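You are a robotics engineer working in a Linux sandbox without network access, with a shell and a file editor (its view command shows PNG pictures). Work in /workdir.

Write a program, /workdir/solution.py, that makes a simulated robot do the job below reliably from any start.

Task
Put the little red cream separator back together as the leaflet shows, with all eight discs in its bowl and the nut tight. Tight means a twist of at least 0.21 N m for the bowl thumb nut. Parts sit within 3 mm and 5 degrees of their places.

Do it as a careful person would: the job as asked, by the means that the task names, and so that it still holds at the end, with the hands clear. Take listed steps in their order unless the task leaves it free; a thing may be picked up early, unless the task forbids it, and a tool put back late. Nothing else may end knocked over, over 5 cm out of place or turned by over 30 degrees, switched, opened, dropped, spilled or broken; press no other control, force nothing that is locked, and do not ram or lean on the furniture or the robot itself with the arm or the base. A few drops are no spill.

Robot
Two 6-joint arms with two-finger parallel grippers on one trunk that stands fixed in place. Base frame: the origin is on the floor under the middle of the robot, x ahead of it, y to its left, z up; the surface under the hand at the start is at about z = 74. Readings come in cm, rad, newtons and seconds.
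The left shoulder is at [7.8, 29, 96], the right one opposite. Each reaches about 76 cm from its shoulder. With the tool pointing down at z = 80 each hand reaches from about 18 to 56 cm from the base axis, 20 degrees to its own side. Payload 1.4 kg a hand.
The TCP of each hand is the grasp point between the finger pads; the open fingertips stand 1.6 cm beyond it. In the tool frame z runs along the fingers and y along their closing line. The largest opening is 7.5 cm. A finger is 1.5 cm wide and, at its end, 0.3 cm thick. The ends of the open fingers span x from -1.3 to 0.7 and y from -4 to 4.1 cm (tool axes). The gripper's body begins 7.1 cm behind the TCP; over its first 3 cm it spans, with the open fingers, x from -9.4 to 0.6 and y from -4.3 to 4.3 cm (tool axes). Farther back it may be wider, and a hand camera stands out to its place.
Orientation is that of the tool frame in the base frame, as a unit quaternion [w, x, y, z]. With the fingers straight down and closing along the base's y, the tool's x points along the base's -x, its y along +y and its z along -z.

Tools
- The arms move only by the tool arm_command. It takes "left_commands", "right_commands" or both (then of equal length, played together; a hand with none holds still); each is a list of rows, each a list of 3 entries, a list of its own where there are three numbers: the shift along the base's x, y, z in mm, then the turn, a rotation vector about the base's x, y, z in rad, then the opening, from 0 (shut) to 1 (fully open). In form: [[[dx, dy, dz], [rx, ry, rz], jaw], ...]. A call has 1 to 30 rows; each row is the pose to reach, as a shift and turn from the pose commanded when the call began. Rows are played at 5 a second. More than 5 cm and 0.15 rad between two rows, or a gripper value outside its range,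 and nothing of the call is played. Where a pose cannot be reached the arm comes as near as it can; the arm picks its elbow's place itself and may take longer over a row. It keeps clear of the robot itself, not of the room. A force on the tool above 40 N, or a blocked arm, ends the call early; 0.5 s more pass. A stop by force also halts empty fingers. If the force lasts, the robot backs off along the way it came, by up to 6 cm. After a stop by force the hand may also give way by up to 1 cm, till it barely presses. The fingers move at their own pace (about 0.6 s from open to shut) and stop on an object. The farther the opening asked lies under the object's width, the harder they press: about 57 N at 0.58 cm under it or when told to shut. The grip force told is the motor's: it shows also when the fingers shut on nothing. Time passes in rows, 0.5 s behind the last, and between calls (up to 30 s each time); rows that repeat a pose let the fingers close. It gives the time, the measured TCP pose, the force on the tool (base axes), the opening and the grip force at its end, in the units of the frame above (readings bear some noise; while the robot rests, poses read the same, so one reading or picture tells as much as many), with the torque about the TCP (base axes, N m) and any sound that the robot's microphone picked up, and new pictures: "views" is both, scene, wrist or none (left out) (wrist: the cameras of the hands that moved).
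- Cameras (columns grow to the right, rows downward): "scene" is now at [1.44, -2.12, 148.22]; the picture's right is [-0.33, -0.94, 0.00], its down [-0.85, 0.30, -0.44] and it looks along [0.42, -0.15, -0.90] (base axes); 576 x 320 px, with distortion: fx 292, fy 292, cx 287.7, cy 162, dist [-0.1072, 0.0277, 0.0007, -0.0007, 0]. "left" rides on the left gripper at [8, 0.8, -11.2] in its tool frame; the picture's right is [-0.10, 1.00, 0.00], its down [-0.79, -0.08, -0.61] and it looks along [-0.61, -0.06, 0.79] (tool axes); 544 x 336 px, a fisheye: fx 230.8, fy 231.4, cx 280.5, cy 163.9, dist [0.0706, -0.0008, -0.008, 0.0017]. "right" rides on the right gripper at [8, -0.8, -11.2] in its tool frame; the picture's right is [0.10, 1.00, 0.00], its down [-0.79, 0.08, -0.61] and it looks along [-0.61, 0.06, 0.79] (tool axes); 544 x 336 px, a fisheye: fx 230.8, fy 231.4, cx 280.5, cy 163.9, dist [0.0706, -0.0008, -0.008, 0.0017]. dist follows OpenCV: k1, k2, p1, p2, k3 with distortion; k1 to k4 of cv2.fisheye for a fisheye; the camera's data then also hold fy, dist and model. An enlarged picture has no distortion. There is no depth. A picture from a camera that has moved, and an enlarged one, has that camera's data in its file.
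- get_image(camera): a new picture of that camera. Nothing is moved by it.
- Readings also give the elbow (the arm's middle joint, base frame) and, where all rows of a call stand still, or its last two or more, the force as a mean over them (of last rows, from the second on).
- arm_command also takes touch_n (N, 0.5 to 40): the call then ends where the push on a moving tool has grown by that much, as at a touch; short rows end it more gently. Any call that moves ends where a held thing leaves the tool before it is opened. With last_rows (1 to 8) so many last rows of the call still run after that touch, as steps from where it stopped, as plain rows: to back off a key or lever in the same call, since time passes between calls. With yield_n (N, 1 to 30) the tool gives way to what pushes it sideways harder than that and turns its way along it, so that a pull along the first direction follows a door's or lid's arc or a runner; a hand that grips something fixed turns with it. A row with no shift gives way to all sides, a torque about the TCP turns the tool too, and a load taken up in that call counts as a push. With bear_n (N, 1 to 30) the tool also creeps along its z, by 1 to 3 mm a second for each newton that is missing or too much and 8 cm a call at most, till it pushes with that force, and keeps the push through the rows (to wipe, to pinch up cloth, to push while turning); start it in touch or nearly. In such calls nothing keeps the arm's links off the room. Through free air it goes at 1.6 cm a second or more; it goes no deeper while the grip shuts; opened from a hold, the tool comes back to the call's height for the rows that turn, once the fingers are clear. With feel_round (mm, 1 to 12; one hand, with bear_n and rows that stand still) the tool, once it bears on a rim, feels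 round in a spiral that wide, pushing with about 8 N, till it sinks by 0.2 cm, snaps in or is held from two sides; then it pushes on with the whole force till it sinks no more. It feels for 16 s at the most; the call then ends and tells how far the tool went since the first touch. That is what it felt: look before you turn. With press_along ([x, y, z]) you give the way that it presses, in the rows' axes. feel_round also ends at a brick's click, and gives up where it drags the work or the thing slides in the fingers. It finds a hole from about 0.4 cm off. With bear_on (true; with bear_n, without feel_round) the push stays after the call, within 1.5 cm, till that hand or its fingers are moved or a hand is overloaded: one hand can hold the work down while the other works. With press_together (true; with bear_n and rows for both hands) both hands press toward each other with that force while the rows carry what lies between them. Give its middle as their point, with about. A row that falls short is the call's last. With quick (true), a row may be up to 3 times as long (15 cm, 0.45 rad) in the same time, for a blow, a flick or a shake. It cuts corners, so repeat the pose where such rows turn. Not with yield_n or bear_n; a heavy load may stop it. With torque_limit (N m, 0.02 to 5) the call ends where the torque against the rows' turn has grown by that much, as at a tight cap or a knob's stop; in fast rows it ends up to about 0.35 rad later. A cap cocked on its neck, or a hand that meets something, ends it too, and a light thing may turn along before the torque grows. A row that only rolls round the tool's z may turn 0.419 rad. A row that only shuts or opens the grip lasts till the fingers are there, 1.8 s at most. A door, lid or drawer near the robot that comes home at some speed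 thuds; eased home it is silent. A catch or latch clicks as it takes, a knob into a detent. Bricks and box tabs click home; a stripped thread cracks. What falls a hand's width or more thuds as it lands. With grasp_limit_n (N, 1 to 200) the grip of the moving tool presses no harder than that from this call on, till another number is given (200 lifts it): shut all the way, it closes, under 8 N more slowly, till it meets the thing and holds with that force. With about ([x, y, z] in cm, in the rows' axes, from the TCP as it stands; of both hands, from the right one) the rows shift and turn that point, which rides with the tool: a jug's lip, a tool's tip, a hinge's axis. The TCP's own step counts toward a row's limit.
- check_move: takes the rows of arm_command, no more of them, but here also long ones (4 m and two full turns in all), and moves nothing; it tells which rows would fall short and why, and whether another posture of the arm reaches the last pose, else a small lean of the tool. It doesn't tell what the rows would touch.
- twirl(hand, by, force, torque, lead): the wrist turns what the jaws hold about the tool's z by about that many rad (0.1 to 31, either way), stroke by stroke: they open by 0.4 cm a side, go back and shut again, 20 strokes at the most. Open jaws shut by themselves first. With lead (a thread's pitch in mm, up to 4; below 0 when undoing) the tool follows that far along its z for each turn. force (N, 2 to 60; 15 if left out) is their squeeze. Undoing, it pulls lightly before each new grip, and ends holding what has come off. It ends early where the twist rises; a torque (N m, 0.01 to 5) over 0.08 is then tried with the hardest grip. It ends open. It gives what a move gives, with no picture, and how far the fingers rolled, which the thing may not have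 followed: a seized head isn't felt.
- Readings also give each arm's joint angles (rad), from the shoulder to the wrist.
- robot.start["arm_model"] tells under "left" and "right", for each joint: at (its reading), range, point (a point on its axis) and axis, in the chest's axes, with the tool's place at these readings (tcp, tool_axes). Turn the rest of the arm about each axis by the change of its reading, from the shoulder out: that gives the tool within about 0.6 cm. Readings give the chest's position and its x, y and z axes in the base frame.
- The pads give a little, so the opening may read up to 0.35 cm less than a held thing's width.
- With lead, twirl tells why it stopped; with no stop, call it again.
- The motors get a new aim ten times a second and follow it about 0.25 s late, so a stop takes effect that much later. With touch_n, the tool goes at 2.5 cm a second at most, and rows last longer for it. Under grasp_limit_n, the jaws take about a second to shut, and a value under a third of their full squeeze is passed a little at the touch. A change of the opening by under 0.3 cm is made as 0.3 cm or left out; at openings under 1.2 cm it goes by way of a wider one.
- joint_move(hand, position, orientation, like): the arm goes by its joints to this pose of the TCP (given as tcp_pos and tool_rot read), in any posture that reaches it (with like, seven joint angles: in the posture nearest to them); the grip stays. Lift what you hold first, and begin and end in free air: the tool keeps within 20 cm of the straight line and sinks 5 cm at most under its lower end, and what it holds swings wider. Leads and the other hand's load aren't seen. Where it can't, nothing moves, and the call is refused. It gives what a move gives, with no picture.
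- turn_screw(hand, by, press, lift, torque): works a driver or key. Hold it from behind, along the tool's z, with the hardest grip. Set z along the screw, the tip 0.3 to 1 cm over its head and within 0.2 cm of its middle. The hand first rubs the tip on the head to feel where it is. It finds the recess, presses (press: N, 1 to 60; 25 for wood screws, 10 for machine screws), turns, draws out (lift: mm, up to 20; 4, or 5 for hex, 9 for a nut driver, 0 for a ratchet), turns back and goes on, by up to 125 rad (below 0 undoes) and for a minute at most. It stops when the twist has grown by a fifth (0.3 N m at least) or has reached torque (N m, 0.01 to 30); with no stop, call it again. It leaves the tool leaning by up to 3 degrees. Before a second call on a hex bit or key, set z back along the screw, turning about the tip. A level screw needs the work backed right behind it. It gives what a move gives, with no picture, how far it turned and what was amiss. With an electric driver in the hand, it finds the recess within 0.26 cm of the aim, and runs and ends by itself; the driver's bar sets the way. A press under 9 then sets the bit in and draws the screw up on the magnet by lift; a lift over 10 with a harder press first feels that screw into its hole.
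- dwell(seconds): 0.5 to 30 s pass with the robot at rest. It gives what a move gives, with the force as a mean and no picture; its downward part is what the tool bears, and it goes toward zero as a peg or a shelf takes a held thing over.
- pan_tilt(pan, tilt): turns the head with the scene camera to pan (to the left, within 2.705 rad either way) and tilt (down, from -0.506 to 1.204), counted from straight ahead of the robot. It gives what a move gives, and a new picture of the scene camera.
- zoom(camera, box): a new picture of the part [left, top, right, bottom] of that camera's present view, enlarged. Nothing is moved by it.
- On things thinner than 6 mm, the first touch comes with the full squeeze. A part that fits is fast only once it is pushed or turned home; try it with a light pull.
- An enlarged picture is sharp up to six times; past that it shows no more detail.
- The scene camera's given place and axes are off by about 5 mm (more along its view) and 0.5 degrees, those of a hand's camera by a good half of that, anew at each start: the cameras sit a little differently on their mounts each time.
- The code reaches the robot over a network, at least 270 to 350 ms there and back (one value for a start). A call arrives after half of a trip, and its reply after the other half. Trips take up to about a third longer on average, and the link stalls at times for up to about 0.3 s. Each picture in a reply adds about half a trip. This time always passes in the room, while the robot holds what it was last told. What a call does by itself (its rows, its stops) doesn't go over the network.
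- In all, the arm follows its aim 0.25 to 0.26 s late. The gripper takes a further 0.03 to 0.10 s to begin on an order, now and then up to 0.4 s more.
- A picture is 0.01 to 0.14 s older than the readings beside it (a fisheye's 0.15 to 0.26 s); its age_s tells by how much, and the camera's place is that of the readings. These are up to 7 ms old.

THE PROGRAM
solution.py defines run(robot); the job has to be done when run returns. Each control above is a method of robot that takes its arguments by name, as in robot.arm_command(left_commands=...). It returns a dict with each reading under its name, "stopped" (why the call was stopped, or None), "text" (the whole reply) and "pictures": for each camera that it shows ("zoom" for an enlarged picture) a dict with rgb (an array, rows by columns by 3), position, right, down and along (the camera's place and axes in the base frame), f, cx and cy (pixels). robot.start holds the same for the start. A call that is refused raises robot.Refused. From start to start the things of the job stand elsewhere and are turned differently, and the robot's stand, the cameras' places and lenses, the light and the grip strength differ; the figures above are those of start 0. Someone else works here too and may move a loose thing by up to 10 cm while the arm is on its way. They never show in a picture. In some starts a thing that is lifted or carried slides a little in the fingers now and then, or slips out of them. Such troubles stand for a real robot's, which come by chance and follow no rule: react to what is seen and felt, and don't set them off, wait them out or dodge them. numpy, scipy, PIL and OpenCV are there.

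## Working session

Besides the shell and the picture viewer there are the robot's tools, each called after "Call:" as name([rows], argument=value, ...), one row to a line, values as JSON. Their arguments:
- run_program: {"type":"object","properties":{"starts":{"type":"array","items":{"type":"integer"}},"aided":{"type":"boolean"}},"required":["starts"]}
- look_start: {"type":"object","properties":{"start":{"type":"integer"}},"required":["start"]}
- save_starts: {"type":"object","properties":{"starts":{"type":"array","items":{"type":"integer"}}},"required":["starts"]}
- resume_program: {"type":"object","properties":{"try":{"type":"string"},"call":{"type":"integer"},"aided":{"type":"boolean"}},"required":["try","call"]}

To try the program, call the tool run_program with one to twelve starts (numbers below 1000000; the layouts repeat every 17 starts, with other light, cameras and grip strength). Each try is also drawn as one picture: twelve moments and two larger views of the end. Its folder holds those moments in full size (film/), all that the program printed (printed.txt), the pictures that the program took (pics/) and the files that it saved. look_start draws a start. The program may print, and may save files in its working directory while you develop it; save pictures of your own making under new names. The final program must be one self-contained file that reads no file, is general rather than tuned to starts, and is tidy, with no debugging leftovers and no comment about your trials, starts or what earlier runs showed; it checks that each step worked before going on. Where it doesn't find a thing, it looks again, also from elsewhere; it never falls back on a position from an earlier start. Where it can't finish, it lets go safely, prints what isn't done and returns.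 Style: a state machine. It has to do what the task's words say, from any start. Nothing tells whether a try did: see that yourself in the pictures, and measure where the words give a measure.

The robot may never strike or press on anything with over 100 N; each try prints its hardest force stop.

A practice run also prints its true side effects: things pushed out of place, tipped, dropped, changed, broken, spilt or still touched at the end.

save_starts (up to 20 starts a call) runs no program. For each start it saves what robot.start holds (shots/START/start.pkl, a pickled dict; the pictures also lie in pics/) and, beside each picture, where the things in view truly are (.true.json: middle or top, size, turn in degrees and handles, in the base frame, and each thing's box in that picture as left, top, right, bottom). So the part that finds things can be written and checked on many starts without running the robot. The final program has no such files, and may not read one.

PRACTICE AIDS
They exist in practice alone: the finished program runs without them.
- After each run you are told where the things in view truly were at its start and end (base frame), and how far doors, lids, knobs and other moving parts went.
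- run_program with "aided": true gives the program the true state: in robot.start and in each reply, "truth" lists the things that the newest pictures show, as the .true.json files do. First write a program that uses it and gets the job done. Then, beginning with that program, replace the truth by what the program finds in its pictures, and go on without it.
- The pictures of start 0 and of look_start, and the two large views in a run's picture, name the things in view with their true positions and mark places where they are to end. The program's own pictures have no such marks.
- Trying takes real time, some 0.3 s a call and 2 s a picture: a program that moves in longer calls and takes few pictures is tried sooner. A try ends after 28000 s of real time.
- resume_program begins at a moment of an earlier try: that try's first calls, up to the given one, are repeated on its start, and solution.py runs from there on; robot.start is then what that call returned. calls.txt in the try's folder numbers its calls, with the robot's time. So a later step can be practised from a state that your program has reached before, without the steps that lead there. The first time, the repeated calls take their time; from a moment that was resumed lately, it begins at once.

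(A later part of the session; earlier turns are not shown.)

Call:
run_program(starts=[69,70,71,72,74,75,76,77,79,81,82,84], aided=false)

```text
start 69: the program ran to its end; ended at 1737 s after 687 calls; force stops 0; side effects: none; picture: runs/032_start69/film.png
truly, at the start (base frame, cm): separator stand middle [49.7, -0.8, 79.4], turned -89.0 degrees; bowl base middle [57.9, 12.4, 80.0], turned -89.0 degrees; bowl ring middle [58.3, 20.9, 76.1], turned -89.0 degrees; cone disc middle [35.4, 12.5, 76.7], turned -89.0 degrees; cone disc middle [35.3, 20.5, 76.7], turned -89.0 degrees; cone disc middle [35.1, 28.5, 76.7], turned -89.0 degrees; cone disc middle [35.0, 36.5, 76.7], turned -89.0 degrees; cone disc middle [42.9, 12.6, 76.7], turned -89.0 degrees; cone disc middle [42.8, 20.6, 76.7], turned -89.0 degrees; cone disc middle [42.6, 28.6, 76.7], turned -89.0 degrees; cone disc middle [42.5, 36.6, 76.7], turned -89.0 degrees; dividing disc middle [50.5, 20.8, 77.2], turned -89.0 degrees; bowl hood middle [58.5, 33.4, 77.9], turned -79.0 degrees; skim milk spout middle [37.5, -19.0, 77.5], turned -89.0 degrees; cream spout middle [49.5, -18.8, 77.0], turned -89.0 degrees; float chamber middle [34.0, -43.7, 77.0], turned 33.0 degrees
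truly, at the end (base frame, cm): separator stand middle [49.8, -0.7, 79.4], turned -89.0 degrees; bowl base middle [49.9, -0.7, 86.2], turned -121.0 degrees; bowl ring middle [49.9, -0.7, 83.9], turned -52.0 degrees; cone disc middle [49.8, -0.7, 85.2], turned -119.0 degrees; cone disc middle [49.8, -0.7, 86.0], turned -123.0 degrees; cone disc middle [49.9, -0.7, 86.7], turned -137.0 degrees; cone disc middle [49.9, -0.8, 87.5], turned -148.0 degrees; cone disc middle [49.8, -0.7, 84.8], turned -118.0 degrees; cone disc middle [49.8, -0.7, 85.6], turned -142.0 degrees; cone disc middle [49.8, -0.7, 86.3], turned -133.0 degrees; cone disc middle [49.9, -0.7, 87.1], turned -153.0 degrees; dividing disc middle [49.9, -0.7, 88.4], turned -130.0 degrees; bowl hood middle [49.9, -0.7, 87.1], turned -117.0 degrees; skim milk spout middle [48.2, 1.8, 85.8], turned 122.0 degrees; cream spout middle [48.2, -3.3, 89.8], turned -121.0 degrees; float chamber middle [49.8, -0.6, 93.3], turned 110.0 degrees
done | step 19 setbacks 15 real 7073 s

start 70: the program ran to its end; ended at 1251 s after 481 calls; force stops 0; side effects: none; picture: runs/032_start70/film.png
truly, at the start (base frame, cm): separator stand middle [44.9, -10.5, 79.4], turned -90.0 degrees; bowl base middle [53.5, 2.5, 80.0], turned -90.0 degrees; bowl ring middle [54.0, 11.0, 76.1], turned -90.0 degrees; cone disc middle [31.0, 3.1, 76.7], turned -90.0 degrees; cone disc middle [31.0, 11.1, 76.7], turned -90.0 degrees; cone disc middle [31.1, 19.1, 76.7], turned -90.0 degrees; cone disc middle [31.1, 27.1, 76.7], turned -90.0 degrees; cone disc middle [38.5, 3.0, 76.7], turned -90.0 degrees; cone disc middle [38.5, 11.0, 76.7], turned -90.0 degrees; cone disc middle [38.6, 19.0, 76.7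], turned -90.0 degrees; cone disc middle [38.6, 27.0, 76.7], turned -90.0 degrees; dividing disc middle [46.2, 11.0, 77.2], turned -90.0 degrees; bowl hood middle [60.1, 21.4, 77.7], turned -163.0 degrees; skim milk spout middle [32.3, -28.5, 77.5], turned -90.0 degrees; cream spout middle [44.3, -28.6, 77.0], turned -90.0 degrees; float chamber middle [30.0, -49.8, 77.0], turned -36.0 degrees
truly, at the end (base frame, cm): separator stand middle [45.1, -10.7, 79.4], turned -90.0 degrees; bowl base middle [45.1, -10.7, 86.2], turned -129.0 degrees; bowl ring middle [45.1, -10.7, 83.9], turned -61.0 degrees; cone disc middle [45.1, -10.7, 85.2], turned -117.0 degrees; cone disc middle [45.1, -10.7, 86.0], turned -141.0 degrees; cone disc middle [45.1, -10.7, 86.7], turned -138.0 degrees; cone disc middle [45.1, -10.7, 84.8], turned -126.0 degrees; cone disc middle [45.1, -10.7, 85.6], turned -126.0 degrees; cone disc middle [45.1, -10.7, 86.3], turned -141.0 degrees; cone disc middle [45.1, -10.7, 87.1], turned -146.0 degrees; dividing disc middle [45.1, -10.7, 88.4], turned -129.0 degrees; bowl hood middle [45.2, -10.7, 87.1], turned 144.0 degrees; skim milk spout middle [43.4, -8.0, 85.8], turned 121.0 degrees; cream spout middle [43.5, -13.2, 89.8], turned -121.0 degrees; float chamber middle [45.1, -10.5, 93.3], turned 25.0 degrees; float middle [45.0, -10.3, 93.3], turned -71.0 degrees
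done | step 19 setbacks 1 real 5090 s

start 71: the program ran to its end; ended at 1171 s after 450 calls; force stops 0; side effects: none; picture: runs/032_start71/film.png
truly, at the start (base frame, cm): separator stand middle [40.0, -17.5, 79.4], turned -89.0 degrees; bowl base middle [48.3, -4.4, 80.0], turned -89.0 degrees; bowl ring middle [48.7, 4.1, 76.1], turned -89.0 degrees; cone disc middle [25.8, -4.2, 76.7], turned -89.0 degrees; cone disc middle [25.7, 3.8, 76.7], turned -89.0 degrees; cone disc middle [25.6, 11.8, 76.7], turned -89.0 degrees; cone disc middle [25.5, 19.8, 76.7], turned -89.0 degrees; cone disc middle [33.3, -4.1, 76.7], turned -89.0 degrees; cone disc middle [33.2, 3.9, 76.7], turned -89.0 degrees; cone disc middle [33.1, 11.9, 76.7], turned -89.0 degrees; cone disc middle [33.0, 19.9, 76.7], turned -89.0 degrees; dividing disc middle [40.9, 4.0, 77.2], turned -89.0 degrees; bowl hood middle [54.4, 20.7, 77.8], turned -180.0 degrees; skim milk spout middle [27.7, -35.7, 77.5], turned -89.0 degrees; cream spout middle [39.7, -35.5, 77.0], turned -89.0 degrees; float chamber middle [27.5, -56.8, 77.0], turned -104.0 degrees
truly, at the end (base frame, cm): separator stand middle [40.1, -17.6, 79.4], turned -89.0 degrees; bowl base middle [40.1, -17.6, 86.2], turned -110.0 degrees; bowl ring middle [40.0, -17.6, 83.9], turned -165.0 degrees; cone disc middle [40.1, -17.6, 85.2], turned -142.0 degrees; cone disc middle [40.1, -17.6, 86.0], turned -151.0 degrees; cone disc middle [40.1, -17.6, 86.7], turned -147.0 degrees; cone disc middle [40.1, -17.6, 87.5], turned -156.0 degrees; cone disc middle [40.1, -17.7, 84.8], turned -123.0 degrees; cone disc middle [40.1, -17.7, 85.6], turned -114.0 degrees; cone disc middle [40.1, -17.6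, 86.3], turned -148.0 degrees; cone disc middle [40.1, -17.6, 87.1], turned -140.0 degrees; dividing disc middle [40.1, -17.6, 88.4], turned -120.0 degrees; bowl hood middle [40.1, -17.7, 87.1], turned 126.0 degrees; skim milk spout middle [38.3, -15.0, 85.8], turned 124.0 degrees; cream spout middle [38.5, -20.0, 89.8], turned -120.0 degrees; float chamber middle [40.1, -17.3, 93.3], turned -33.0 degrees
done | step 19 setbacks 0 real 4738 s

start 72: the program ran to its end; ended at 1167 s after 476 calls; force stops 0; side effects: none; picture: runs/032_start72/film.png
truly, at the start (base frame, cm): separator stand middle [46.0, -10.0, 79.4], turned -90.0 degrees; bowl base middle [54.5, 3.0, 80.0], turned -90.0 degrees; bowl ring middle [55.0, 11.5, 76.1], turned -90.0 degrees; cone disc middle [32.0, 3.5, 76.7], turned -90.0 degrees; cone disc middle [32.0, 11.5, 76.7], turned -90.0 degrees; cone disc middle [32.0, 19.5, 76.7], turned -90.0 degrees; cone disc middle [32.0, 27.5, 76.7], turned -90.0 degrees; cone disc middle [39.5, 3.5, 76.7], turned -90.0 degrees; cone disc middle [39.5, 11.5, 76.7], turned -90.0 degrees; cone disc middle [39.5, 19.5, 76.7], turned -90.0 degrees; cone disc middle [39.5, 27.5, 76.7], turned -90.0 degrees; dividing disc middle [47.2, 11.5, 77.2], turned -90.0 degrees; bowl hood middle [50.8, 30.3, 77.9], turned -15.0 degrees; skim milk spout middle [33.5, -28.1, 77.5], turned -90.0 degrees; cream spout middle [45.5, -28.1, 77.0], turned -90.0 degrees; float chamber middle [31.8, -47.6, 77.0], turned -5.0 degrees
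truly, at the end (base frame, cm): separator stand middle [46.0, -10.0, 79.4], turned -90.0 degrees; bowl base middle [46.0, -10.1, 86.2], turned -102.0 degrees; bowl ring middle [46.0, -10.0, 83.9], turned -50.0 degrees; bowl hood middle [46.0, -10.0, 87.1], turned -64.0 degrees; skim milk spout middle [33.5, -28.1, 77.5], turned -90.0 degrees; cream spout middle [45.5, -28.1, 77.0], turned -90.0 degrees; float chamber middle [31.8, -47.6, 77.0], turned -5.0 degrees; float middle [56.0, -23.0, 76.1], turned -90.0 degrees; milk tank middle [50.5, -46.5, 79.2], turned -90.0 degrees; tank stopper middle [56.0, -32.5, 79.8], turned -90.0 degrees; bowl thumb nut middle [45.5, -10.6, 91.3], turned 126.0 degrees
Stopped: the thumb nut is not where it seemed to be.  Not done: thumb nut, skim milk spout, cream spout, float chamber, float, tank, plug
FAILURE the thumb nut is not where it seemed to be | step 12 setbacks 13 real 2329 s

start 74: the program ran to its end; ended at 1325 s after 524 calls; force stops 0; side effects: none; picture: runs/032_start74/film.png
truly, at the start (base frame, cm): separator stand middle [46.0, -20.0, 79.4], turned -90.0 degrees; bowl base middle [50.6, -7.4, 79.8], turned 144.0 degrees; bowl ring middle [55.0, 1.5, 76.1], turned -90.0 degrees; cone disc middle [32.0, -6.5, 76.7], turned -90.0 degrees; cone disc middle [32.0, 1.5, 76.7], turned -90.0 degrees; cone disc middle [32.0, 9.5, 76.7], turned -90.0 degrees; cone disc middle [32.0, 17.5, 76.7], turned -90.0 degrees; cone disc middle [39.5, -6.5, 76.7], turned -90.0 degrees; cone disc middle [39.5, 1.5, 76.7], turned -90.0 degrees; cone disc middle [39.5, 9.5, 76.7], turned -90.0 degrees; cone disc middle [39.5, 17.5, 76.7], turned -90.0 degrees; dividing disc middle [47.2, 1.5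, 77.2], turned -90.0 degrees; bowl hood middle [49.9, 10.5, 77.9], turned -113.0 degrees; skim milk spout middle [33.5, -38.1, 77.5], turned -90.0 degrees; cream spout middle [45.5, -38.1, 77.0], turned -90.0 degrees; float chamber middle [32.3, -63.4, 77.0], turned -116.0 degrees
truly, at the end (base frame, cm): separator stand middle [46.1, -20.0, 79.4], turned -90.0 degrees; bowl base middle [46.1, -20.1, 86.2], turned 110.0 degrees; bowl ring middle [46.0, -20.1, 83.9], turned -178.0 degrees; bowl hood middle [46.1, -20.2, 87.1], turned -147.0 degrees; skim milk spout middle [44.6, -17.4, 85.8], turned 120.0 degrees; cream spout middle [44.6, -22.6, 89.8], turned -121.0 degrees; float chamber middle [46.3, -19.9, 93.3], turned -56.0 degrees; milk tank middle [46.4, -19.9, 99.1], turned 123.0 degrees; tank stopper middle [46.2, -19.8, 100.8], turned -71.0 degrees; bowl thumb nut middle [46.1, -20.1, 90.7], turned 154.0 degrees
done | step 19 setbacks 1 real 5089 s

start 75: the program ran to its end; ended at 1583 s after 627 calls; force stops 0; side effects: none; picture: runs/032_start75/film.png
truly, at the start (base frame, cm): separator stand middle [46.0, -20.0, 79.4], turned -90.0 degrees; bowl base middle [57.4, -7.0, 79.8], turned -94.0 degrees; bowl ring middle [55.0, 1.5, 76.1], turned -90.0 degrees; cone disc middle [32.0, -6.5, 76.7], turned -90.0 degrees; cone disc middle [32.0, 1.5, 76.7], turned -90.0 degrees; cone disc middle [32.0, 9.5, 76.7], turned -90.0 degrees; cone disc middle [32.0, 17.5, 76.7], turned -90.0 degrees; cone disc middle [39.5, -6.5, 76.7], turned -90.0 degrees; cone disc middle [39.5, 1.5, 76.7], turned -90.0 degrees; cone disc middle [39.5, 9.5, 76.7], turned -90.0 degrees; cone disc middle [39.5, 17.5, 76.7], turned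 -90.0 degrees; dividing disc middle [47.2, 1.5, 77.2], turned -90.0 degrees; bowl hood middle [56.5, 12.2, 77.9], turned 117.0 degrees; skim milk spout middle [33.5, -38.0, 77.5], turned -90.0 degrees; cream spout middle [45.5, -38.0, 77.0], turned -90.0 degrees; float chamber middle [32.0, -65.7, 77.0], turned 152.0 degrees
truly, at the end (base frame, cm): separator stand middle [46.0, -20.0, 79.4], turned -90.0 degrees; bowl base middle [46.0, -20.1, 86.2], turned -144.0 degrees; bowl ring middle [46.0, -20.1, 83.9], turned 177.0 degrees; cone disc middle [46.0, -20.1, 85.2], turned -157.0 degrees; cone disc middle [46.0, -20.1, 86.0], turned -161.0 degrees; cone disc middle [46.0, -20.1, 86.7], turned 176.0 degrees; cone disc middle [46.0, -20.1, 87.5], turned -175.0 degrees; cone disc middle [46.0, -20.1, 84.8], turned -149.0 degrees; cone disc middle [46.0, -20.1, 85.6], turned -159.0 degrees; cone disc middle [46.0, -20.1, 86.3], turned -163.0 degrees; cone disc middle [46.0, -20.1, 87.1], turned -179.0 degrees; dividing disc middle [46.0, -20.1, 88.4], turned -151.0 degrees; bowl hood middle [46.1, -20.1, 87.1], turned 56.0 degrees; skim milk spout middle [44.3, -17.4, 85.8], turned 122.0 degrees; cream spout middle [44.5, -22.6, 89.8], turned -120.0 degrees; float chamber middle [46.1, -19.9, 93.3], turned -138.0 degrees
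done | step 19 setbacks 5 real 5347 s

start 76: the program ran to its end; ended at 1315 s after 543 calls; force stops 0; side effects: none; picture: runs/032_start76/film.png
truly, at the start (base frame, cm): separator stand middle [40.3, -14.6, 79.4], turned -88.0 degrees; bowl base middle [42.8, -0.6, 79.8], turned 91.0 degrees; bowl ring middle [48.7, 7.1, 76.1], turned -88.0 degrees; cone disc middle [25.9, -1.6, 76.7], turned -88.0 degrees; cone disc middle [25.7, 6.4, 76.7], turned -88.0 degrees; cone disc middle [25.4, 14.4, 76.7], turned -88.0 degrees; cone disc middle [25.2, 22.4, 76.7], turned -88.0 degrees; cone disc middle [33.4, -1.3, 76.7], turned -88.0 degrees; cone disc middle [33.2, 6.6, 76.7], turned -88.0 degrees; cone disc middle [32.9, 14.6, 76.7], turned -88.0 degrees; cone disc middle [32.7, 22.6, 76.7], turned -88.0 degrees; dividing disc middle [40.9, 6.9, 77.2], turned -88.0 degrees; bowl hood middle [51.3, 16.2, 77.9], turned 178.0 degrees; skim milk spout middle [28.4, -33.1, 77.5], turned -88.0 degrees; cream spout middle [40.4, -32.7, 77.0], turned -88.0 degrees; float chamber middle [29.1, -56.7, 77.0], turned 81.0 degrees
truly, at the end (base frame, cm): separator stand middle [40.4, -14.8, 79.4], turned -88.0 degrees; bowl base middle [40.5, -14.8, 86.2], turned 48.0 degrees; bowl ring middle [40.4, -14.8, 83.9], turned -173.0 degrees; cone disc middle [40.5, -14.8, 85.2], turned -164.0 degrees; cone disc middle [40.5, -14.8, 86.0], turned -159.0 degrees; cone disc middle [40.5, -14.8, 86.7], turned -157.0 degrees; cone disc middle [40.5, -14.8, 87.5], turned -165.0 degrees; cone disc middle [40.5, -14.8, 84.8], turned -131.0 degrees; cone disc middle [40.5, -14.8, 85.6], turned -156.0 degrees; cone disc middle [40.5, -14.8, 86.3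], turned -159.0 degrees; cone disc middle [40.5, -14.8, 87.1], turned -160.0 degrees; dividing disc middle [40.5, -14.8, 88.4], turned -140.0 degrees; bowl hood middle [40.5, -14.8, 87.1], turned 155.0 degrees; skim milk spout middle [38.8, -12.1, 85.8], turned 122.0 degrees; cream spout middle [39.0, -17.3, 89.8], turned -119.0 degrees; float chamber middle [40.6, -14.6, 93.3], turned 152.0 degrees
done | step 19 setbacks 1 real 5524 s

start 77: the program ran to its end; ended at 422 s after 147 calls; force stops 0; side effects: none; picture: runs/032_start77/film.png
truly, at the start (base frame, cm): separator stand middle [41.0, -20.0, 79.4], turned -90.0 degrees; bowl base middle [49.5, -7.0, 80.0], turned -90.0 degrees; bowl ring middle [50.0, 1.5, 76.1], turned -90.0 degrees; cone disc middle [27.0, -6.5, 76.7], turned -90.0 degrees; cone disc middle [27.0, 1.5, 76.7], turned -90.0 degrees; cone disc middle [27.0, 9.5, 76.7], turned -90.0 degrees; cone disc middle [27.0, 17.5, 76.7], turned -90.0 degrees; cone disc middle [34.5, -6.5, 76.7], turned -90.0 degrees; cone disc middle [34.5, 1.5, 76.7], turned -90.0 degrees; cone disc middle [34.5, 9.5, 76.7], turned -90.0 degrees; cone disc middle [34.5, 17.5, 76.7], turned -90.0 degrees; dividing disc middle [42.2, 1.5, 77.2], turned -90.0 degrees; bowl hood middle [49.8, 15.4, 77.9], turned 11.0 degrees; skim milk spout middle [28.5, -38.1, 77.5], turned -90.0 degrees; cream spout middle [40.5, -38.1, 77.0], turned -90.0 degrees; float chamber middle [28.1, -66.4, 76.8], turned -1.0 degrees
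truly, at the end (base frame, cm): separator stand middle [41.0, -20.0, 79.4], turned -90.0 degrees; bowl base middle [43.6, -18.7, 86.2], turned -87.0 degrees; bowl ring middle [42.4, -19.3, 84.3], turned -152.0 degrees; cone disc middle [27.0, -6.5, 76.7], turned -90.0 degrees; cone disc middle [27.0, 1.5, 76.7], turned -90.0 degrees; cone disc middle [27.0, 9.5, 76.7], turned -90.0 degrees; cone disc middle [27.0, 17.5, 76.7], turned -90.0 degrees; cone disc middle [34.5, -6.5, 76.7], turned -90.0 degrees; cone disc middle [34.5, 1.5, 76.7], turned -90.0 degrees; cone disc middle [34.5, 9.5, 76.7], turned -90.0 degrees; cone disc middle [34.5, 17.5, 76.7], turned -90.0 degrees; dividing disc middle [42.2, 1.5, 77.2], turned -90.0 degrees; bowl hood middle [49.8, 15.4, 77.9], turned 11.0 degrees; skim milk spout middle [28.5, -38.1, 77.5], turned -90.0 degrees; cream spout middle [40.5, -38.1, 77.0], turned -90.0 degrees; float chamber middle [28.1, -66.4, 76.8], turned -1.0 degrees
Stopped: the bowl ring is not where it seemed to be.  Not done: bowl ring, cone disc, cone disc, cone disc, cone disc, cone disc, cone disc, cone disc, cone disc, dividing disc, bowl hood, thumb nut, skim milk spout, cream spout, float chamber, float, tank, plug
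FAILURE the bowl ring is not where it seemed to be | step 1 setbacks 12 real 872 s

start 79: the program ran to its end; ended at 1223 s after 495 calls; force stops 0; side effects: none; picture: runs/032_start79/film.png
truly, at the start (base frame, cm): separator stand middle [50.1, -0.6, 79.4], turned -90.0 degrees; bowl base middle [58.5, 12.4, 80.0], turned -90.0 degrees; bowl ring middle [59.0, 20.9, 76.1], turned -90.0 degrees; cone disc middle [36.0, 12.8, 76.7], turned -90.0 degrees; cone disc middle [36.0, 20.8, 76.7], turned -90.0 degrees; cone disc middle [35.9, 28.8, 76.7], turned -90.0 degrees; cone disc middle [35.9, 36.8, 76.7], turned -90.0 degrees; cone disc middle [43.5, 12.9, 76.7], turned -90.0 degrees; cone disc middle [43.5, 20.9, 76.7], turned -90.0 degrees; cone disc middle [43.4, 28.9, 76.7], turned -90.0 degrees; cone disc middle [43.4, 36.9, 76.7], turned -90.0 degrees; dividing disc middle [51.2, 20.9, 77.2], turned -90.0 degrees; bowl hood middle [63.1, 34.1, 77.9], turned 81.0 degrees; skim milk spout middle [37.7, -18.7, 77.5], turned -90.0 degrees; cream spout middle [49.7, -18.7, 77.0], turned -90.0 degrees; float chamber middle [34.2, -41.1, 77.0], turned 168.0 degrees
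truly, at the end (base frame, cm): separator stand middle [50.1, -0.7, 79.4], turned -90.0 degrees; bowl base middle [50.2, -0.7, 86.2], turned -135.0 degrees; bowl ring middle [50.1, -0.7, 83.9], turned -68.0 degrees; cone disc middle [50.2, -0.7, 85.2], turned -136.0 degrees; cone disc middle [50.1, -0.7, 86.0], turned -133.0 degrees; cone disc middle [50.2, -0.7, 86.7], turned -149.0 degrees; cone disc middle [50.2, -0.7, 87.5], turned -163.0 degrees; cone disc middle [50.2, -0.7, 84.8], turned -132.0 degrees; cone disc middle [50.2, -0.7, 85.6], turned -133.0 degrees; cone disc middle [50.2, -0.7, 86.3], turned -153.0 degrees; cone disc middle [50.2, -0.7, 87.1], turned -163.0 degrees; dividing disc middle [50.2, -0.7, 88.4], turned -142.0 degrees; bowl hood middle [50.2, -0.7, 87.1], turned 44.0 degrees; skim milk spout middle [48.6, 2.0, 85.8], turned 121.0 degrees; cream spout middle [48.6, -3.1, 89.8], turned -120.0 degrees; float chamber middle [50.2, -0.4, 93.4], turned -123.0 degrees
done | step 19 setbacks 0 real 4595 s

start 81: the program ran to its end; ended at 1160 s after 448 calls; force stops 0; side effects: none; picture: runs/032_start81/film.png
truly, at the start (base frame, cm): separator stand middle [45.4, -5.1, 79.4], turned -90.0 degrees; bowl base middle [54.0, 7.8, 80.0], turned -90.0 degrees; bowl ring middle [54.6, 16.3, 76.1], turned -90.0 degrees; cone disc middle [31.5, 8.5, 76.7], turned -90.0 degrees; cone disc middle [31.6, 16.5, 76.7], turned -90.0 degrees; cone disc middle [31.7, 24.5, 76.7], turned -90.0 degrees; cone disc middle [31.7, 32.5, 76.7], turned -90.0 degrees; cone disc middle [39.0, 8.4, 76.7], turned -90.0 degrees; cone disc middle [39.1, 16.4, 76.7], turned -90.0 degrees; cone disc middle [39.2, 24.4, 76.7], turned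 -90.0 degrees; cone disc middle [39.2, 32.4, 76.7], turned -90.0 degrees; dividing disc middle [46.8, 16.4, 77.2], turned -90.0 degrees; bowl hood middle [59.1, 31.5, 77.9], turned 123.0 degrees; skim milk spout middle [32.8, -23.1, 77.5], turned -90.0 degrees; cream spout middle [44.8, -23.2, 77.0], turned -90.0 degrees; float chamber middle [31.6, -45.1, 77.0], turned 180.0 degrees
truly, at the end (base frame, cm): separator stand middle [45.5, -5.2, 79.4], turned -90.0 degrees; bowl base middle [45.5, -5.2, 86.2], turned -116.0 degrees; bowl ring middle [45.5, -5.2, 83.9], turned -40.0 degrees; cone disc middle [45.5, -5.2, 85.2], turned -116.0 degrees; cone disc middle [45.4, -5.3, 86.0], turned -139.0 degrees; cone disc middle [45.4, -5.3, 86.7], turned -117.0 degrees; cone disc middle [45.5, -5.2, 84.8], turned -110.0 degrees; cone disc middle [45.5, -5.2, 85.6], turned -120.0 degrees; cone disc middle [45.5, -5.3, 86.3], turned -115.0 degrees; cone disc middle [45.5, -5.3, 87.1], turned -134.0 degrees; dividing disc middle [45.5, -5.2, 88.4], turned -119.0 degrees; bowl hood middle [45.5, -5.2, 87.1], turned 87.0 degrees; skim milk spout middle [43.9, -2.6, 85.8], turned 121.0 degrees; cream spout middle [43.9, -7.7, 89.8], turned -121.0 degrees; float chamber middle [45.5, -5.0, 93.3], turned -110.0 degrees; float middle [45.5, -4.8, 93.3], turned -72.0 degrees
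done | step 19 setbacks 0 real 4570 s

start 82: the program ran to its end; ended at 1636 s after 622 calls; force stops 0; side effects: none; picture: runs/032_start82/film.png
truly, at the start (base frame, cm): separator stand middle [51.0, -15.0, 79.4], turned -90.0 degrees; bowl base middle [52.7, -1.4, 79.8], turned 90.0 degrees; bowl ring middle [60.0, 6.5, 76.1], turned -90.0 degrees; cone disc middle [37.0, -1.5, 76.7], turned -90.0 degrees; cone disc middle [37.0, 6.5, 76.7], turned -90.0 degrees; cone disc middle [37.0, 14.5, 76.7], turned -90.0 degrees; cone disc middle [37.0, 22.5, 76.7], turned -90.0 degrees; cone disc middle [44.5, -1.5, 76.7], turned -90.0 degrees; cone disc middle [44.5, 6.5, 76.7], turned -90.0 degrees; cone disc middle [44.5, 14.5, 76.7], turned -90.0 degrees; cone disc middle [44.5, 22.5, 76.7], turned -90.0 degrees; dividing disc middle [52.2, 6.5, 77.2], turned -90.0 degrees; bowl hood middle [56.2, 14.6, 77.9], turned 85.0 degrees; skim milk spout middle [38.5, -33.1, 77.5], turned -90.0 degrees; cream spout middle [50.5, -33.1, 77.0], turned -90.0 degrees; float chamber middle [38.4, -57.7, 77.0], turned 91.0 degrees
truly, at the end (base frame, cm): separator stand middle [51.1, -15.2, 79.4], turned -90.0 degrees; bowl base middle [51.2, -15.2, 86.2], turned 45.0 degrees; bowl ring middle [51.1, -15.2, 83.9], turned -85.0 degrees; cone disc middle [51.2, -15.2, 85.2], turned -140.0 degrees; cone disc middle [51.2, -15.2, 86.0], turned -150.0 degrees; cone disc middle [51.2, -15.2, 86.7], turned -150.0 degrees; cone disc middle [51.2, -15.2, 87.5], turned -166.0 degrees; cone disc middle [51.2, -15.2, 84.8], turned -134.0 degrees; cone disc middle [51.2, -15.2, 85.6], turned -142.0 degrees; cone disc middle [51.2, -15.2, 86.3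], turned -152.0 degrees; cone disc middle [51.2, -15.2, 87.1], turned -151.0 degrees; dividing disc middle [51.2, -15.2, 88.4], turned -138.0 degrees; bowl hood middle [51.2, -15.3, 87.1], turned 33.0 degrees; skim milk spout middle [49.6, -12.4, 85.8], turned 120.0 degrees; cream spout middle [49.7, -17.6, 89.8], turned -121.0 degrees; float chamber middle [51.2, -14.9, 93.3], turned 151.0 degrees
done | step 19 setbacks 1 real 6893 s

start 84: the program ran to its end; ended at 1694 s after 674 calls; force stops 0; side effects: none; picture: runs/032_start84/film.png
truly, at the start (base frame, cm): separator stand middle [51.0, -5.0, 79.4], turned -90.0 degrees; bowl base middle [55.2, 7.8, 79.8], turned -126.0 degrees; bowl ring middle [60.0, 16.5, 76.1], turned -90.0 degrees; cone disc middle [37.0, 8.5, 76.7], turned -90.0 degrees; cone disc middle [37.0, 16.5, 76.7], turned -90.0 degrees; cone disc middle [37.0, 24.5, 76.7], turned -90.0 degrees; cone disc middle [37.0, 32.5, 76.7], turned -90.0 degrees; cone disc middle [44.5, 8.5, 76.7], turned -90.0 degrees; cone disc middle [44.5, 16.5, 76.7], turned -90.0 degrees; cone disc middle [44.5, 24.5, 76.7], turned -90.0 degrees; cone disc middle [44.5, 32.5, 76.7], turned -90.0 degrees; dividing disc middle [52.2, 16.5, 77.2], turned -90.0 degrees; bowl hood middle [65.9, 28.6, 77.8], turned -150.0 degrees; skim milk spout middle [38.5, -23.1, 77.5], turned -90.0 degrees; cream spout middle [50.5, -23.1, 77.0], turned -90.0 degrees; float chamber middle [36.2, -42.8, 77.0], turned -25.0 degrees
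truly, at the end (base frame, cm): separator stand middle [51.1, -5.0, 79.4], turned -90.0 degrees; bowl base middle [51.0, -5.0, 86.2], turned 85.0 degrees; bowl ring middle [51.0, -4.9, 83.9], turned -178.0 degrees; cone disc middle [51.0, -5.0, 85.2], turned 134.0 degrees; cone disc middle [51.0, -5.0, 86.0], turned 112.0 degrees; cone disc middle [51.0, -5.0, 86.7], turned 121.0 degrees; cone disc middle [51.0, -5.0, 87.5], turned 93.0 degrees; cone disc middle [51.0, -5.0, 84.8], turned 134.0 degrees; cone disc middle [51.0, -5.0, 85.6], turned 124.0 degrees; cone disc middle [51.0, -5.0, 86.3], turned 117.0 degrees; cone disc middle [51.0, -5.0, 87.1], turned 88.0 degrees; dividing disc middle [51.0, -5.0, 88.4], turned 116.0 degrees; bowl hood middle [51.1, -5.1, 87.1], turned 125.0 degrees; skim milk spout middle [49.5, -2.3, 85.8], turned 121.0 degrees; cream spout middle [49.5, -7.5, 89.8], turned -121.0 degrees; float chamber middle [51.1, -4.8, 93.3], turned 30.0 degrees
done | step 19 setbacks 6 real 6955 s
```

```bash
cd /workdir; for s in 69 70 74 75 76 82 84; do echo "--- $s"; grep -n "setback\|BLOCKED\|STOP\|SOUND" runs/032_start$s/log.txt | cut -c1-150 | head -40; done
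```

```text
--- 69
220:  [249 599s] setback can't be tightened, for the bowl is not seen
234:   BLOCKED Blocked() settle lead [-0.03 -0.19 -0.02] [-0.1 -0.1  0. ]
236:  [265 643s] setback can't be reached
320:   [443] STOP stopped in row 16 (left hand): the torque grew by the amount asked; the commanded pose is now the measured one
328:   [451] STOP stopped in row 3 (left hand): the torque grew by the amount asked; the commanded pose is now the measured one
331:   [457] STOP stopped in row 3 (left hand): the torque grew by the amount asked; the commanded pose is now the measured one
334:   BLOCKED Blocked() travel lead [0. 0. 0.] [ 0. -0.  0.]right hand out of reach, approached as far as the arm can: row 25 (row 25: joint 4 at its
336:  [466 1182s] setback can't be reached
343:   BLOCKED Blocked() travel lead [-0.  0.  0.] [-0.  0.  0.]right hand out of reach, approached as far as the arm can: row 21 (row 21: joint 4 at 
345:  [478 1208s] setback can't be reached
431:  [570 1443s] setback does not go onto its seat
435:   BLOCKED Blocked() settle lead [ 0.45  0.33 -0.35] [ 0.7 -0.5  0.2]
437:  [574 1458s] setback can't be reached
446:  [585 1488s] setback does not go onto its seat
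460:  [606 1541s] setback does not sit right
476:  [624 1581s] setback does not go onto its seat
482:  [629 1592s] setback does not go onto its seat
488:  [635 1608s] setback does not go onto its seat
494:  [640 1619s] setback does not go onto its seat
500:  [644 1628s] setback does not go onto its seat
506:  [650 1644s] setback does not go onto its seat
516:  [659 1665s] setback does not go onto its seat
--- 70
166:  [186 448s] setback does not go onto its seat
276:   [332] STOP stopped in row 7 (right hand): the torque grew by the amount asked; the commanded pose is now the measured one
299:   [356] STOP stopped in row 29 (right hand): the torque grew by the amount asked; the commanded pose is now the measured one
311:   [370] STOP stopped in row 8 (right hand): the torque grew by the amount asked; the commanded pose is now the measured one
--- 74
6:  [15 33s] setback is not where it was
275:   [366] STOP stopped in row 7 (right hand): the torque grew by the amount asked; the commanded pose is now the measured one
298:   [389] STOP stopped in row 27 (right hand): the torque grew by the amount asked; the commanded pose is now the measured one
311:   [404] STOP stopped in row 4 (right hand): the torque grew by the amount asked; the commanded pose is now the measured one
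--- 75
233:  [289 679s] setback is not seen on its seat
238:  [293 692s] setback can't be brought to its place by either arm
257:   [313] SOUND heard: thud
262:  [317 748s] setback is not seen on its seat
275:  [329 779s] setback can't be turned over
287:  [350 841s] setback can't be turned over
336:   [430] STOP stopped in row 6 (right hand): the torque grew by the amount asked; the commanded pose is now the measured one
383:   [498] STOP stopped in row 3 (right hand): the torque grew by the amount asked; the commanded pose is now the measured one
386:   [503] STOP stopped in row 4 (right hand): the torque grew by the amount asked; the commanded pose is now the measured one
--- 76
231:   [273] STOP stopped in row 8 (right hand): the torque grew by the amount asked; the commanded pose is now the measured one
255:   BLOCKED Blocked() twist lead [0. 0. 0.] [-0.  0.  0.]right hand out of reach, approached as far as the arm can: row 1 (row 1: the arm would mee
257:  [298 692s] setback can't be reached
278:   [358] STOP stopped in row 9 (right hand): the torque grew by the amount asked; the commanded pose is now the measured one
316:   [416] STOP stopped in row 28 (right hand): the torque grew by the amount asked; the commanded pose is now the measured one
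328:   [432] STOP stopped in row 7 (right hand): the torque grew by the amount asked; the commanded pose is now the measured one
--- 82
272:   [379] STOP stopped in row 6 (right hand): the torque grew by the amount asked; the commanded pose is now the measured one
287:   BLOCKED Blocked() twist lead [ 0. -0.  0.] [-0.  0.  0.]right hand out of reach, approached as far as the arm can: row 1 (row 1: the arm would 
289:  [396 1054s] setback can't be reached
325:   [450] STOP stopped in row 5 (right hand): the torque grew by the amount asked; the commanded pose is now the measured one
354:   [486] STOP stopped in row 6 (right hand): the torque grew by the amount asked; the commanded pose is now the measured one
366:   [501] STOP stopped in row 9 (right hand): the torque grew by the amount asked; the commanded pose is now the measured one
--- 84
40:  [55 135s] setback does not sit right
46:  [60 144s] setback can't be gripped
51:  [65 150s] setback does not sit right
118:  [132 304s] setback does not go onto its seat
124:  [135 308s] setback does not go onto its seat
194:  [215 494s] setback does not go onto its seat
301:   [378] STOP stopped in row 6 (right hand): the torque grew by the amount asked; the commanded pose is now the measured one
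353:   [478] STOP stopped in row 6 (right hand): the torque grew by the amount asked; the commanded pose is now the measured one
390:   [544] STOP stopped in row 15 (right hand): the torque grew by the amount asked; the commanded pose is now the measured one
402:   [559] STOP stopped in row 5 (right hand): the torque grew by the amount asked; the commanded pose is now the measured one
```

```bash
cd /workdir; cut -c1-210 runs/032_start77/log.txt | head -120
```

```text
-> survey
  [11 29s] calibrate right True 1
  [13 34s] calibrate right True 2
== step 0 bowl base right cost 0.0 tilt 15 at [49.74 -7.49 74.94] lean 0
  [15 39s] approach fit(0.64/353 [-0.16  0.26  0.06] [0.3 0.2 0.1])
  [17 44s] descend [ 0.02  0.06 -0.02] [0.2 0.3 0.3] F[ 0. -0.  0.] g0
  [17 44s] at grip [ 0.02  0.06 -0.02] [0.2 0.3 0.3]
  [18 46s] closed 1.34 F[ 2. -0.  0.] g36
  [19 48s] lifted 1.34 F[-1. -0. -3.] g35
  [21 53s] tower fit(0.71/373 [ 0.07  0.07 -0.04] [ 0.1  0.1 -0.2])
  [21 53s] measure fit(0.58/283 [-0.02 -0.01  0.08] [-0.3 -0.4 -0. ]) [ 0.02 -0.04  0.08] [-0.3 -0.4 -0. ]
  [21 53s] room [4.52 6.3 ] [0.77 0.69]
  [23 56s] tower fit(0.73/325 [ 0.03 -0.02 -0.01] [ 0.   0.1 -0.1])
  [23 56s] measure fit(0.56/283 [-0.01 -0.    0.01] [ 0.1 -0.1 -0. ]) [0.   0.   0.01] [ 0.1 -0.1 -0. ]
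  [23 56s] room [4.51 6.31] [0.77 0.69]
  [24 59s] aim 0.06 0.82 [-0.01 -0.01  0.06] [-0.1 -0.  -0. ]
  [25 61s] descend 0.30 [-0.04 -0.    0.31] [ 0.2 -0.1 -0. ] F[-1.  1. -1.] g35
  [26 62s] descend -0.50 [-0.09 -0.01 -0.02] [0.2 0.  0. ] F[0. 0. 4.] g35
  [29 67s] tower fit(0.74/359 [-0.03  0.08 -0.06] [-0.   0.2  0. ])
  [29 67s] verify 0.57 0.00 [-0.05  0.01  0.02] [ 0.  -0.2 -0. ]
== step 1 bowl ring right cost 2.2 tilt 25 at [50.15  1.01 75.9 ] lean 0
  [33 76s] approach fit(0.67/199 [-0.08  0.01  0.04] [-0.  0. -0.])
  [36 82s] descend [-0.04 -0.02 -0.05] [-0.   0.  -0.1] F[ 1. -1.  1.] g0
  [36 82s] at grip [-0.04 -0.02 -0.05] [-0.   0.  -0.1]
  [37 86s] closed 2.69 F[3. 1. 2.] g11
  [38 88s] lifted 2.69 F[-2. -1. -0.] g11
  [40 94s] tower fit(0.75/294 [ 0.02 -0.07 -0.  ] [-0.1  0.1 -0.1]) fit(0.56/327 [-0.02 -0.02  0.03] [ 0. -0. -0.])
  [40 94s] measure fit(0.74/176 [ 0.25  0.11 -0.22] [-0.2 -0.7 -0.2]) [ 0.25  0.11 -0.22] [-0.2 -0.7 -0.2]
  [40 94s] room [0.01 0.63] [0.96 0.98]
  [42 98s] tower fit(0.69/316 [-0.12  0.   -0.  ] [-0.1  0.2 -0.1]) fit(0.57/275 [-0.02 -0.01  0.  ] [0.1 0.  0. ])
  [42 98s] measure fit(0.73/162 [-0.17 -0.07  0.12] [-0.1  0.2 -0. ]) [-0.17 -0.07  0.12] [-0.1  0.2 -0. ]
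  [42 98s] room [0.41 1.01] [0.96 0.98]
  [44 103s] aim 0.29 0.66 [-0.01  0.05  0.02] [ 0.1 -0.2 -0. ]
  [45 104s] descend 0.73 [-0.   -0.04  0.72] [-0.1  0.1  0. ] F[-1.  0. -0.] g21
  [45 104s] settled [-0.   -0.04  0.72] [-0.1  0.1  0. ]
  [48 109s] tower fit(0.74/322 [0.05 0.09 0.03] [-0.  0.  0.]) fit(0.60/307 [-0.03 -0.01  0.05] [ 0.  -0.2  0. ])
  [48 109s] verify 0.77 0.00 [-0.04 -0.    0.13] [ 0.3 -2.7 -0. ]
  [50 112s] tower fit(0.74/284 [ 0.01 -0.01 -0.05] [-0.1  0.1 -0. ]) fit(0.60/311 [-0.02 -0.    0.03] [ 0.1 -0.1  0. ])
  [50 112s] verify 0.78 0.00 [-0.03  0.    0.11] [ 0.3 -2.6 -0. ]
  [50 112s] setback does not sit right
== step 1 bowl ring right cost 1.9 tilt 30 at [ 40.99 -20.53  83.85] lean 3
  [52 116s] approach fit(0.75/165 [-0.04 -0.01  0.08] [-0.1  0.  -0. ])
  [54 119s] descend [ 0.02 -0.11 -0.  ] [ 0.   0.  -0.3] F[-0. -0.  2.] g0
  [54 119s] at grip [ 0.02 -0.11 -0.  ] [ 0.   0.  -0.3]
  [55 121s] closed 5.66 F[-2. -1.  3.] g12
  [56 123s] lifted 5.63 F[ 0.  0. -1.] g17
  [57 123s] tower fit(0.68/291 [0.   0.01 0.03] [-0.1 -0.  -0. ]) fit(0.12/205 [ 0.01 -0.    0.01] [-0. -0. -0.])
  [57 123s] measure fit(0.43/156 [-0.57  0.04  0.54] [-2.7 -3.7  1.7]) [-0.57  0.06  0.58] [-2.7 -3.7  1.7]
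  [57 123s] room [0.25 0.79] [0.9  0.92]
   BLOCKED Blocked() settle lead [-0.88 -0.39 -1.04] [-0.8  2.5 -0.3]
-> back_off
  [60 132s] setback can't be reached
   [61] STOP stopped in row 4 (right hand): the held thing left the tool; the commanded pose is now the measured one
-> recover
  [61 134s] setback keeps slipping out of the fingers
-> recover
  [62 137s] setback keeps slipping out of the fingers
  [65 141s] tower fit(0.75/254 [ 0.03 -0.02 -0.03] [-0.   0.2 -0. ]) fit(0.06/310 [ 0.02 -0.03 -0.  ] [ 0.2  0.1 -0. ])
  [65 141s] verify  [-0.  0. -0.] [-0.  0. -0.]
  [67 144s] tower fit(0.78/200 [ 0.02 -0.    0.  ] [-0.   0.1 -0. ]) fit(0.05/316 [ 0.01 -0.03 -0.  ] [ 0.1  0.1 -0. ])
  [67 144s] verify  [ 0. -0. -0.] [0. 0. 0.]
  [67 144s] setback is not seen on its seat
-> look_around
  [69 149s] around False [ 41.01 -20.55  86.23] 0.42
  [72 156s] calibrate left True 1
  [74 160s] calibrate left True 2
  [76 165s] near False [ 40.98 -20.55  86.23] 0.43
-> look_elsewhere
  [78 175s] elsewhere bowl ring
-> inspect
  [78 175s] inspect None None [11.19 35.63 77.61] 70.56
  [78 175s] setback is not where it seemed to be
-> look_around
  [79 175s] around False [ 40.98 -20.55  86.23] 0.43
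  [81 186s] near False [ 40.98 -20.55  86.23] 0.43
-> look_elsewhere
  [83 197s] elsewhere bowl ring
  [84 197s] elsewhere bowl ring
-> inspect
  [86 207s] inspect False [ 40.98 -20.56  86.23] 0.43
  [86 207s] setback is not where it seemed to be
-> look_around
  [88 215s] around False [ 40.98 -20.56  86.23] 0.43
  [90 223s] near False [ 40.98 -20.56  86.23] 0.43
-> look_elsewhere
  [92 233s] elsewhere bowl ring
  [93 233s] elsewhere bowl ring
-> inspect
  [95 243s] inspect False [ 40.98 -20.56  86.23] 0.43
  [95 243s] setback is not where it seemed to be
-> look_around
  [97 252s] around False [ 40.98 -20.56  86.23] 0.43
  [99 260s] near False [ 40.98 -20.56  86.23] 0.43
-> look_elsewhere
  [101 271s] elsewhere bowl ring
  [102 271s] elsewhere bowl ring
-> inspect
  [104 280s] inspect False [ 40.98 -20.56  86.23] 0.43
  [104 280s] setback is not where it seemed to be
-> look_around
  [106 293s] around False [ 40.98 -20.56  86.23] 0.43
  [108 300s] near False [ 40.98 -20.56  86.23] 0.43
-> look_elsewhere
  [110 310s] elsewhere bowl ring
  [111 310s] elsewhere bowl ring
-> inspect
  [113 320s] inspect False [ 40.98 -20.56  86.23] 0.43
  [113 320s] setback is not where it seemed to be
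-> look_around
  [115 326s] around False [ 40.98 -20.56  86.23] 0.43
  [117 333s] near False [ 40.98 -20.56  86.23] 0.43
-> look_elsewhere
  [119 343s] elsewhere bowl ring
  [120 343s] elsewhere bowl ring
  [121 343s] elsewhere bowl ring
  [122 343s] elsewhere bowl ring
  [123 343s] elsewhere bowl ring
  [124 343s] elsewhere bowl ring
  [125 343s] elsewhere bowl ring
  [126 343s] elsewhere bowl ring
```

```bash
cd /workdir/dev; python3 show.py 032_start77:48,50,52,57,65,69 >/dev/null 2>&1; cp out/a.png out/b.png; cat show.py | head -30; sed -n '/step 12/,$p' ../runs/032_start72/log.txt | cut -c1-200 | head -40
```

```text
import sys,pickle
from draw import *
K={k.name:k for k in KINDS}
def bodies(d):
    B=[Body(K[n].pieces,T) for n,T,h in d['parts']]
    if d['held']: B.append(Body(K[d['held'][0]].pieces,d['held'][1]))
    return B
def one(f,raw=False,k=1,gamma=.8):
    d=pickle.load(open(f,'rb')); p=undump(d); B=bodies(d)
    sc=[gripper_body(d['tool'],d['width'])] if d['tool'] is not None else []
    im=overlay(p,[] if raw else B,sc,k=k,gamma=gamma)
    cv2.putText(im,f.split('/')[-2][-9:]+' '+f.split('/')[-1][1:5]+' '+d['what'],(4,14),0,.5,(255,255,0),1); return im
if __name__=='__main__':
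    a=sys.argv[1:]; raw='-r' in a; k=2 if '-2' in a else 1; a=[x for x in a if x[0]!='-']
    ims=[]
    for x in a:
        r,ns=x.split(':'); import glob; D=glob.glob(f'/workdir/runs/{r}')[0]
        ims+=[one(f'{D}/p{int(n):04d}.pkl',raw,k) for n in ns.split(',')]
    save(ims,cols=min(len(ims),3 if len(ims)!=4 else 2))
== step 12 thumb nut left cost 2.4 RELAY tilt 20 at [47.59 23.   74.9 ] lean 0
  [262 618s] approach fit(0.66/93 [0.   0.09 0.03] [ 0.1 -0.1  0. ])
  [264 622s] descend [-0.06 -0.05  0.04] [-0. -0. -0.] F[0. 0. 1.] g0
  [264 622s] at grip [-0.06 -0.05  0.04] [-0. -0. -0.]
  [265 624s] closed 2.81 F[ 2. -1.  2.] g22
  [266 626s] lifted 2.81 F[ 0. -0. -2.] g21
-> put_back
== step 12 thumb nut right cost 1.9 tilt 20 at [ 35.35 -13.78  74.9 ] lean 0
  [277 660s] approach fit(0.62/89 [-0.02  0.    0.06] [-0.1 -0.1 -0. ])
  [279 664s] descend [-0.05 -0.06  0.05] [-0.2  0.  -0.1] F[ 1. -0.  2.] g0
  [279 664s] at grip [-0.05 -0.06  0.05] [-0.2  0.  -0.1]
  [280 666s] closed 3.02 F[-0. -1.  0.] g21
  [281 668s] lifted 3.02 F[ 0. -0. -2.] g22
  [283 672s] tower fit(0.71/279 [ 0.01 -0.01 -0.03] [-0.1  0.1 -0. ]) fit(0.73/128 [-0.   -0.02  0.01] [ 0.1  0.1 -0. ]) fit(0.75/201 [-0.03 -0.03  0.03] [ 0.1 -0.  -0. ])
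  [283 672s] measure fit(0.54/59 [ 0.32  0.23 -0.29] [ 1.1 -1.8  0. ]) [ 0.35  0.24 -0.28] [ 1.1 -1.8  0. ]
  [283 672s] room [1.51 2.24] [0.49 0.45]
  [285 675s] tower fit(0.72/316 [ 0.04  0.05 -0.04] [-0.2  0.1  0. ]) fit(0.77/87 [ 0.    0.01 -0.  ] [0.1 0.  0. ]) fit(0.75/188 [-0.02 -0.01  0.03] [0. 0. 0.])
  [285 675s] measure fit(0.51/59 [ 0.01  0.   -0.01] [-0.  -0.1 -0. ]) [ 0.01  0.   -0.01] [-0.  -0.1 -0. ]
  [285 675s] room [1.52 2.25] [0.49 0.44]
  [285 675s] aim 0.07 0.07 [ 0.06 -0.03  0.18] [-0.  -0.1  0. ]
  [286 677s] descend -0.20 [ 0.02 -0.05  0.05] [ 0.   0.1 -0. ] F[2. 2. 1.] g21
  [289 681s] tower fit(0.72/298 [ 0.02  0.01 -0.03] [-0.2  0.1  0. ]) fit(0.78/84 [-0.01 -0.01  0.01] [ 0.  -0.1 -0. ]) fit(0.72/171 [-0.02 -0.02  0.05] [ 0. -0. -0.])
  [289 681s] verify  [ 0.  0. -0.] [-0.  0. -0.]
  [291 684s] tower fit(0.68/282 [ 0.08  0.02 -0.07] [-0.1  0.  -0. ]) fit(0.73/90 [-0.   -0.01  0.01] [ 0.  -0.1  0. ]) fit(0.71/171 [-0.01 -0.02  0.04] [ 0.1 -0.  -0. ])
  [291 684s] verify  [ 0.  0. -0.] [-0.  0. -0.]
  [291 684s] setback is not seen on its seat
-> look_around
  [293 690s] around False [46.62 -9.66 87.17] 0.34
  [295 698s] near False [46.62 -9.66 87.17] 0.34
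-> look_elsewhere
  [297 705s] elsewhere thumb nut
  [298 705s] elsewhere thumb nut
  [299 705s] elsewhere thumb nut
  [300 705s] elsewhere thumb nut
  [301 705s] elsewhere thumb nut
  [302 705s] elsewhere thumb nut
-> inspect
  [304 722s] inspect False [46.62 -9.66 87.17] 0.34
  [304 722s] setback is not where it seemed to be
-> look_around
```

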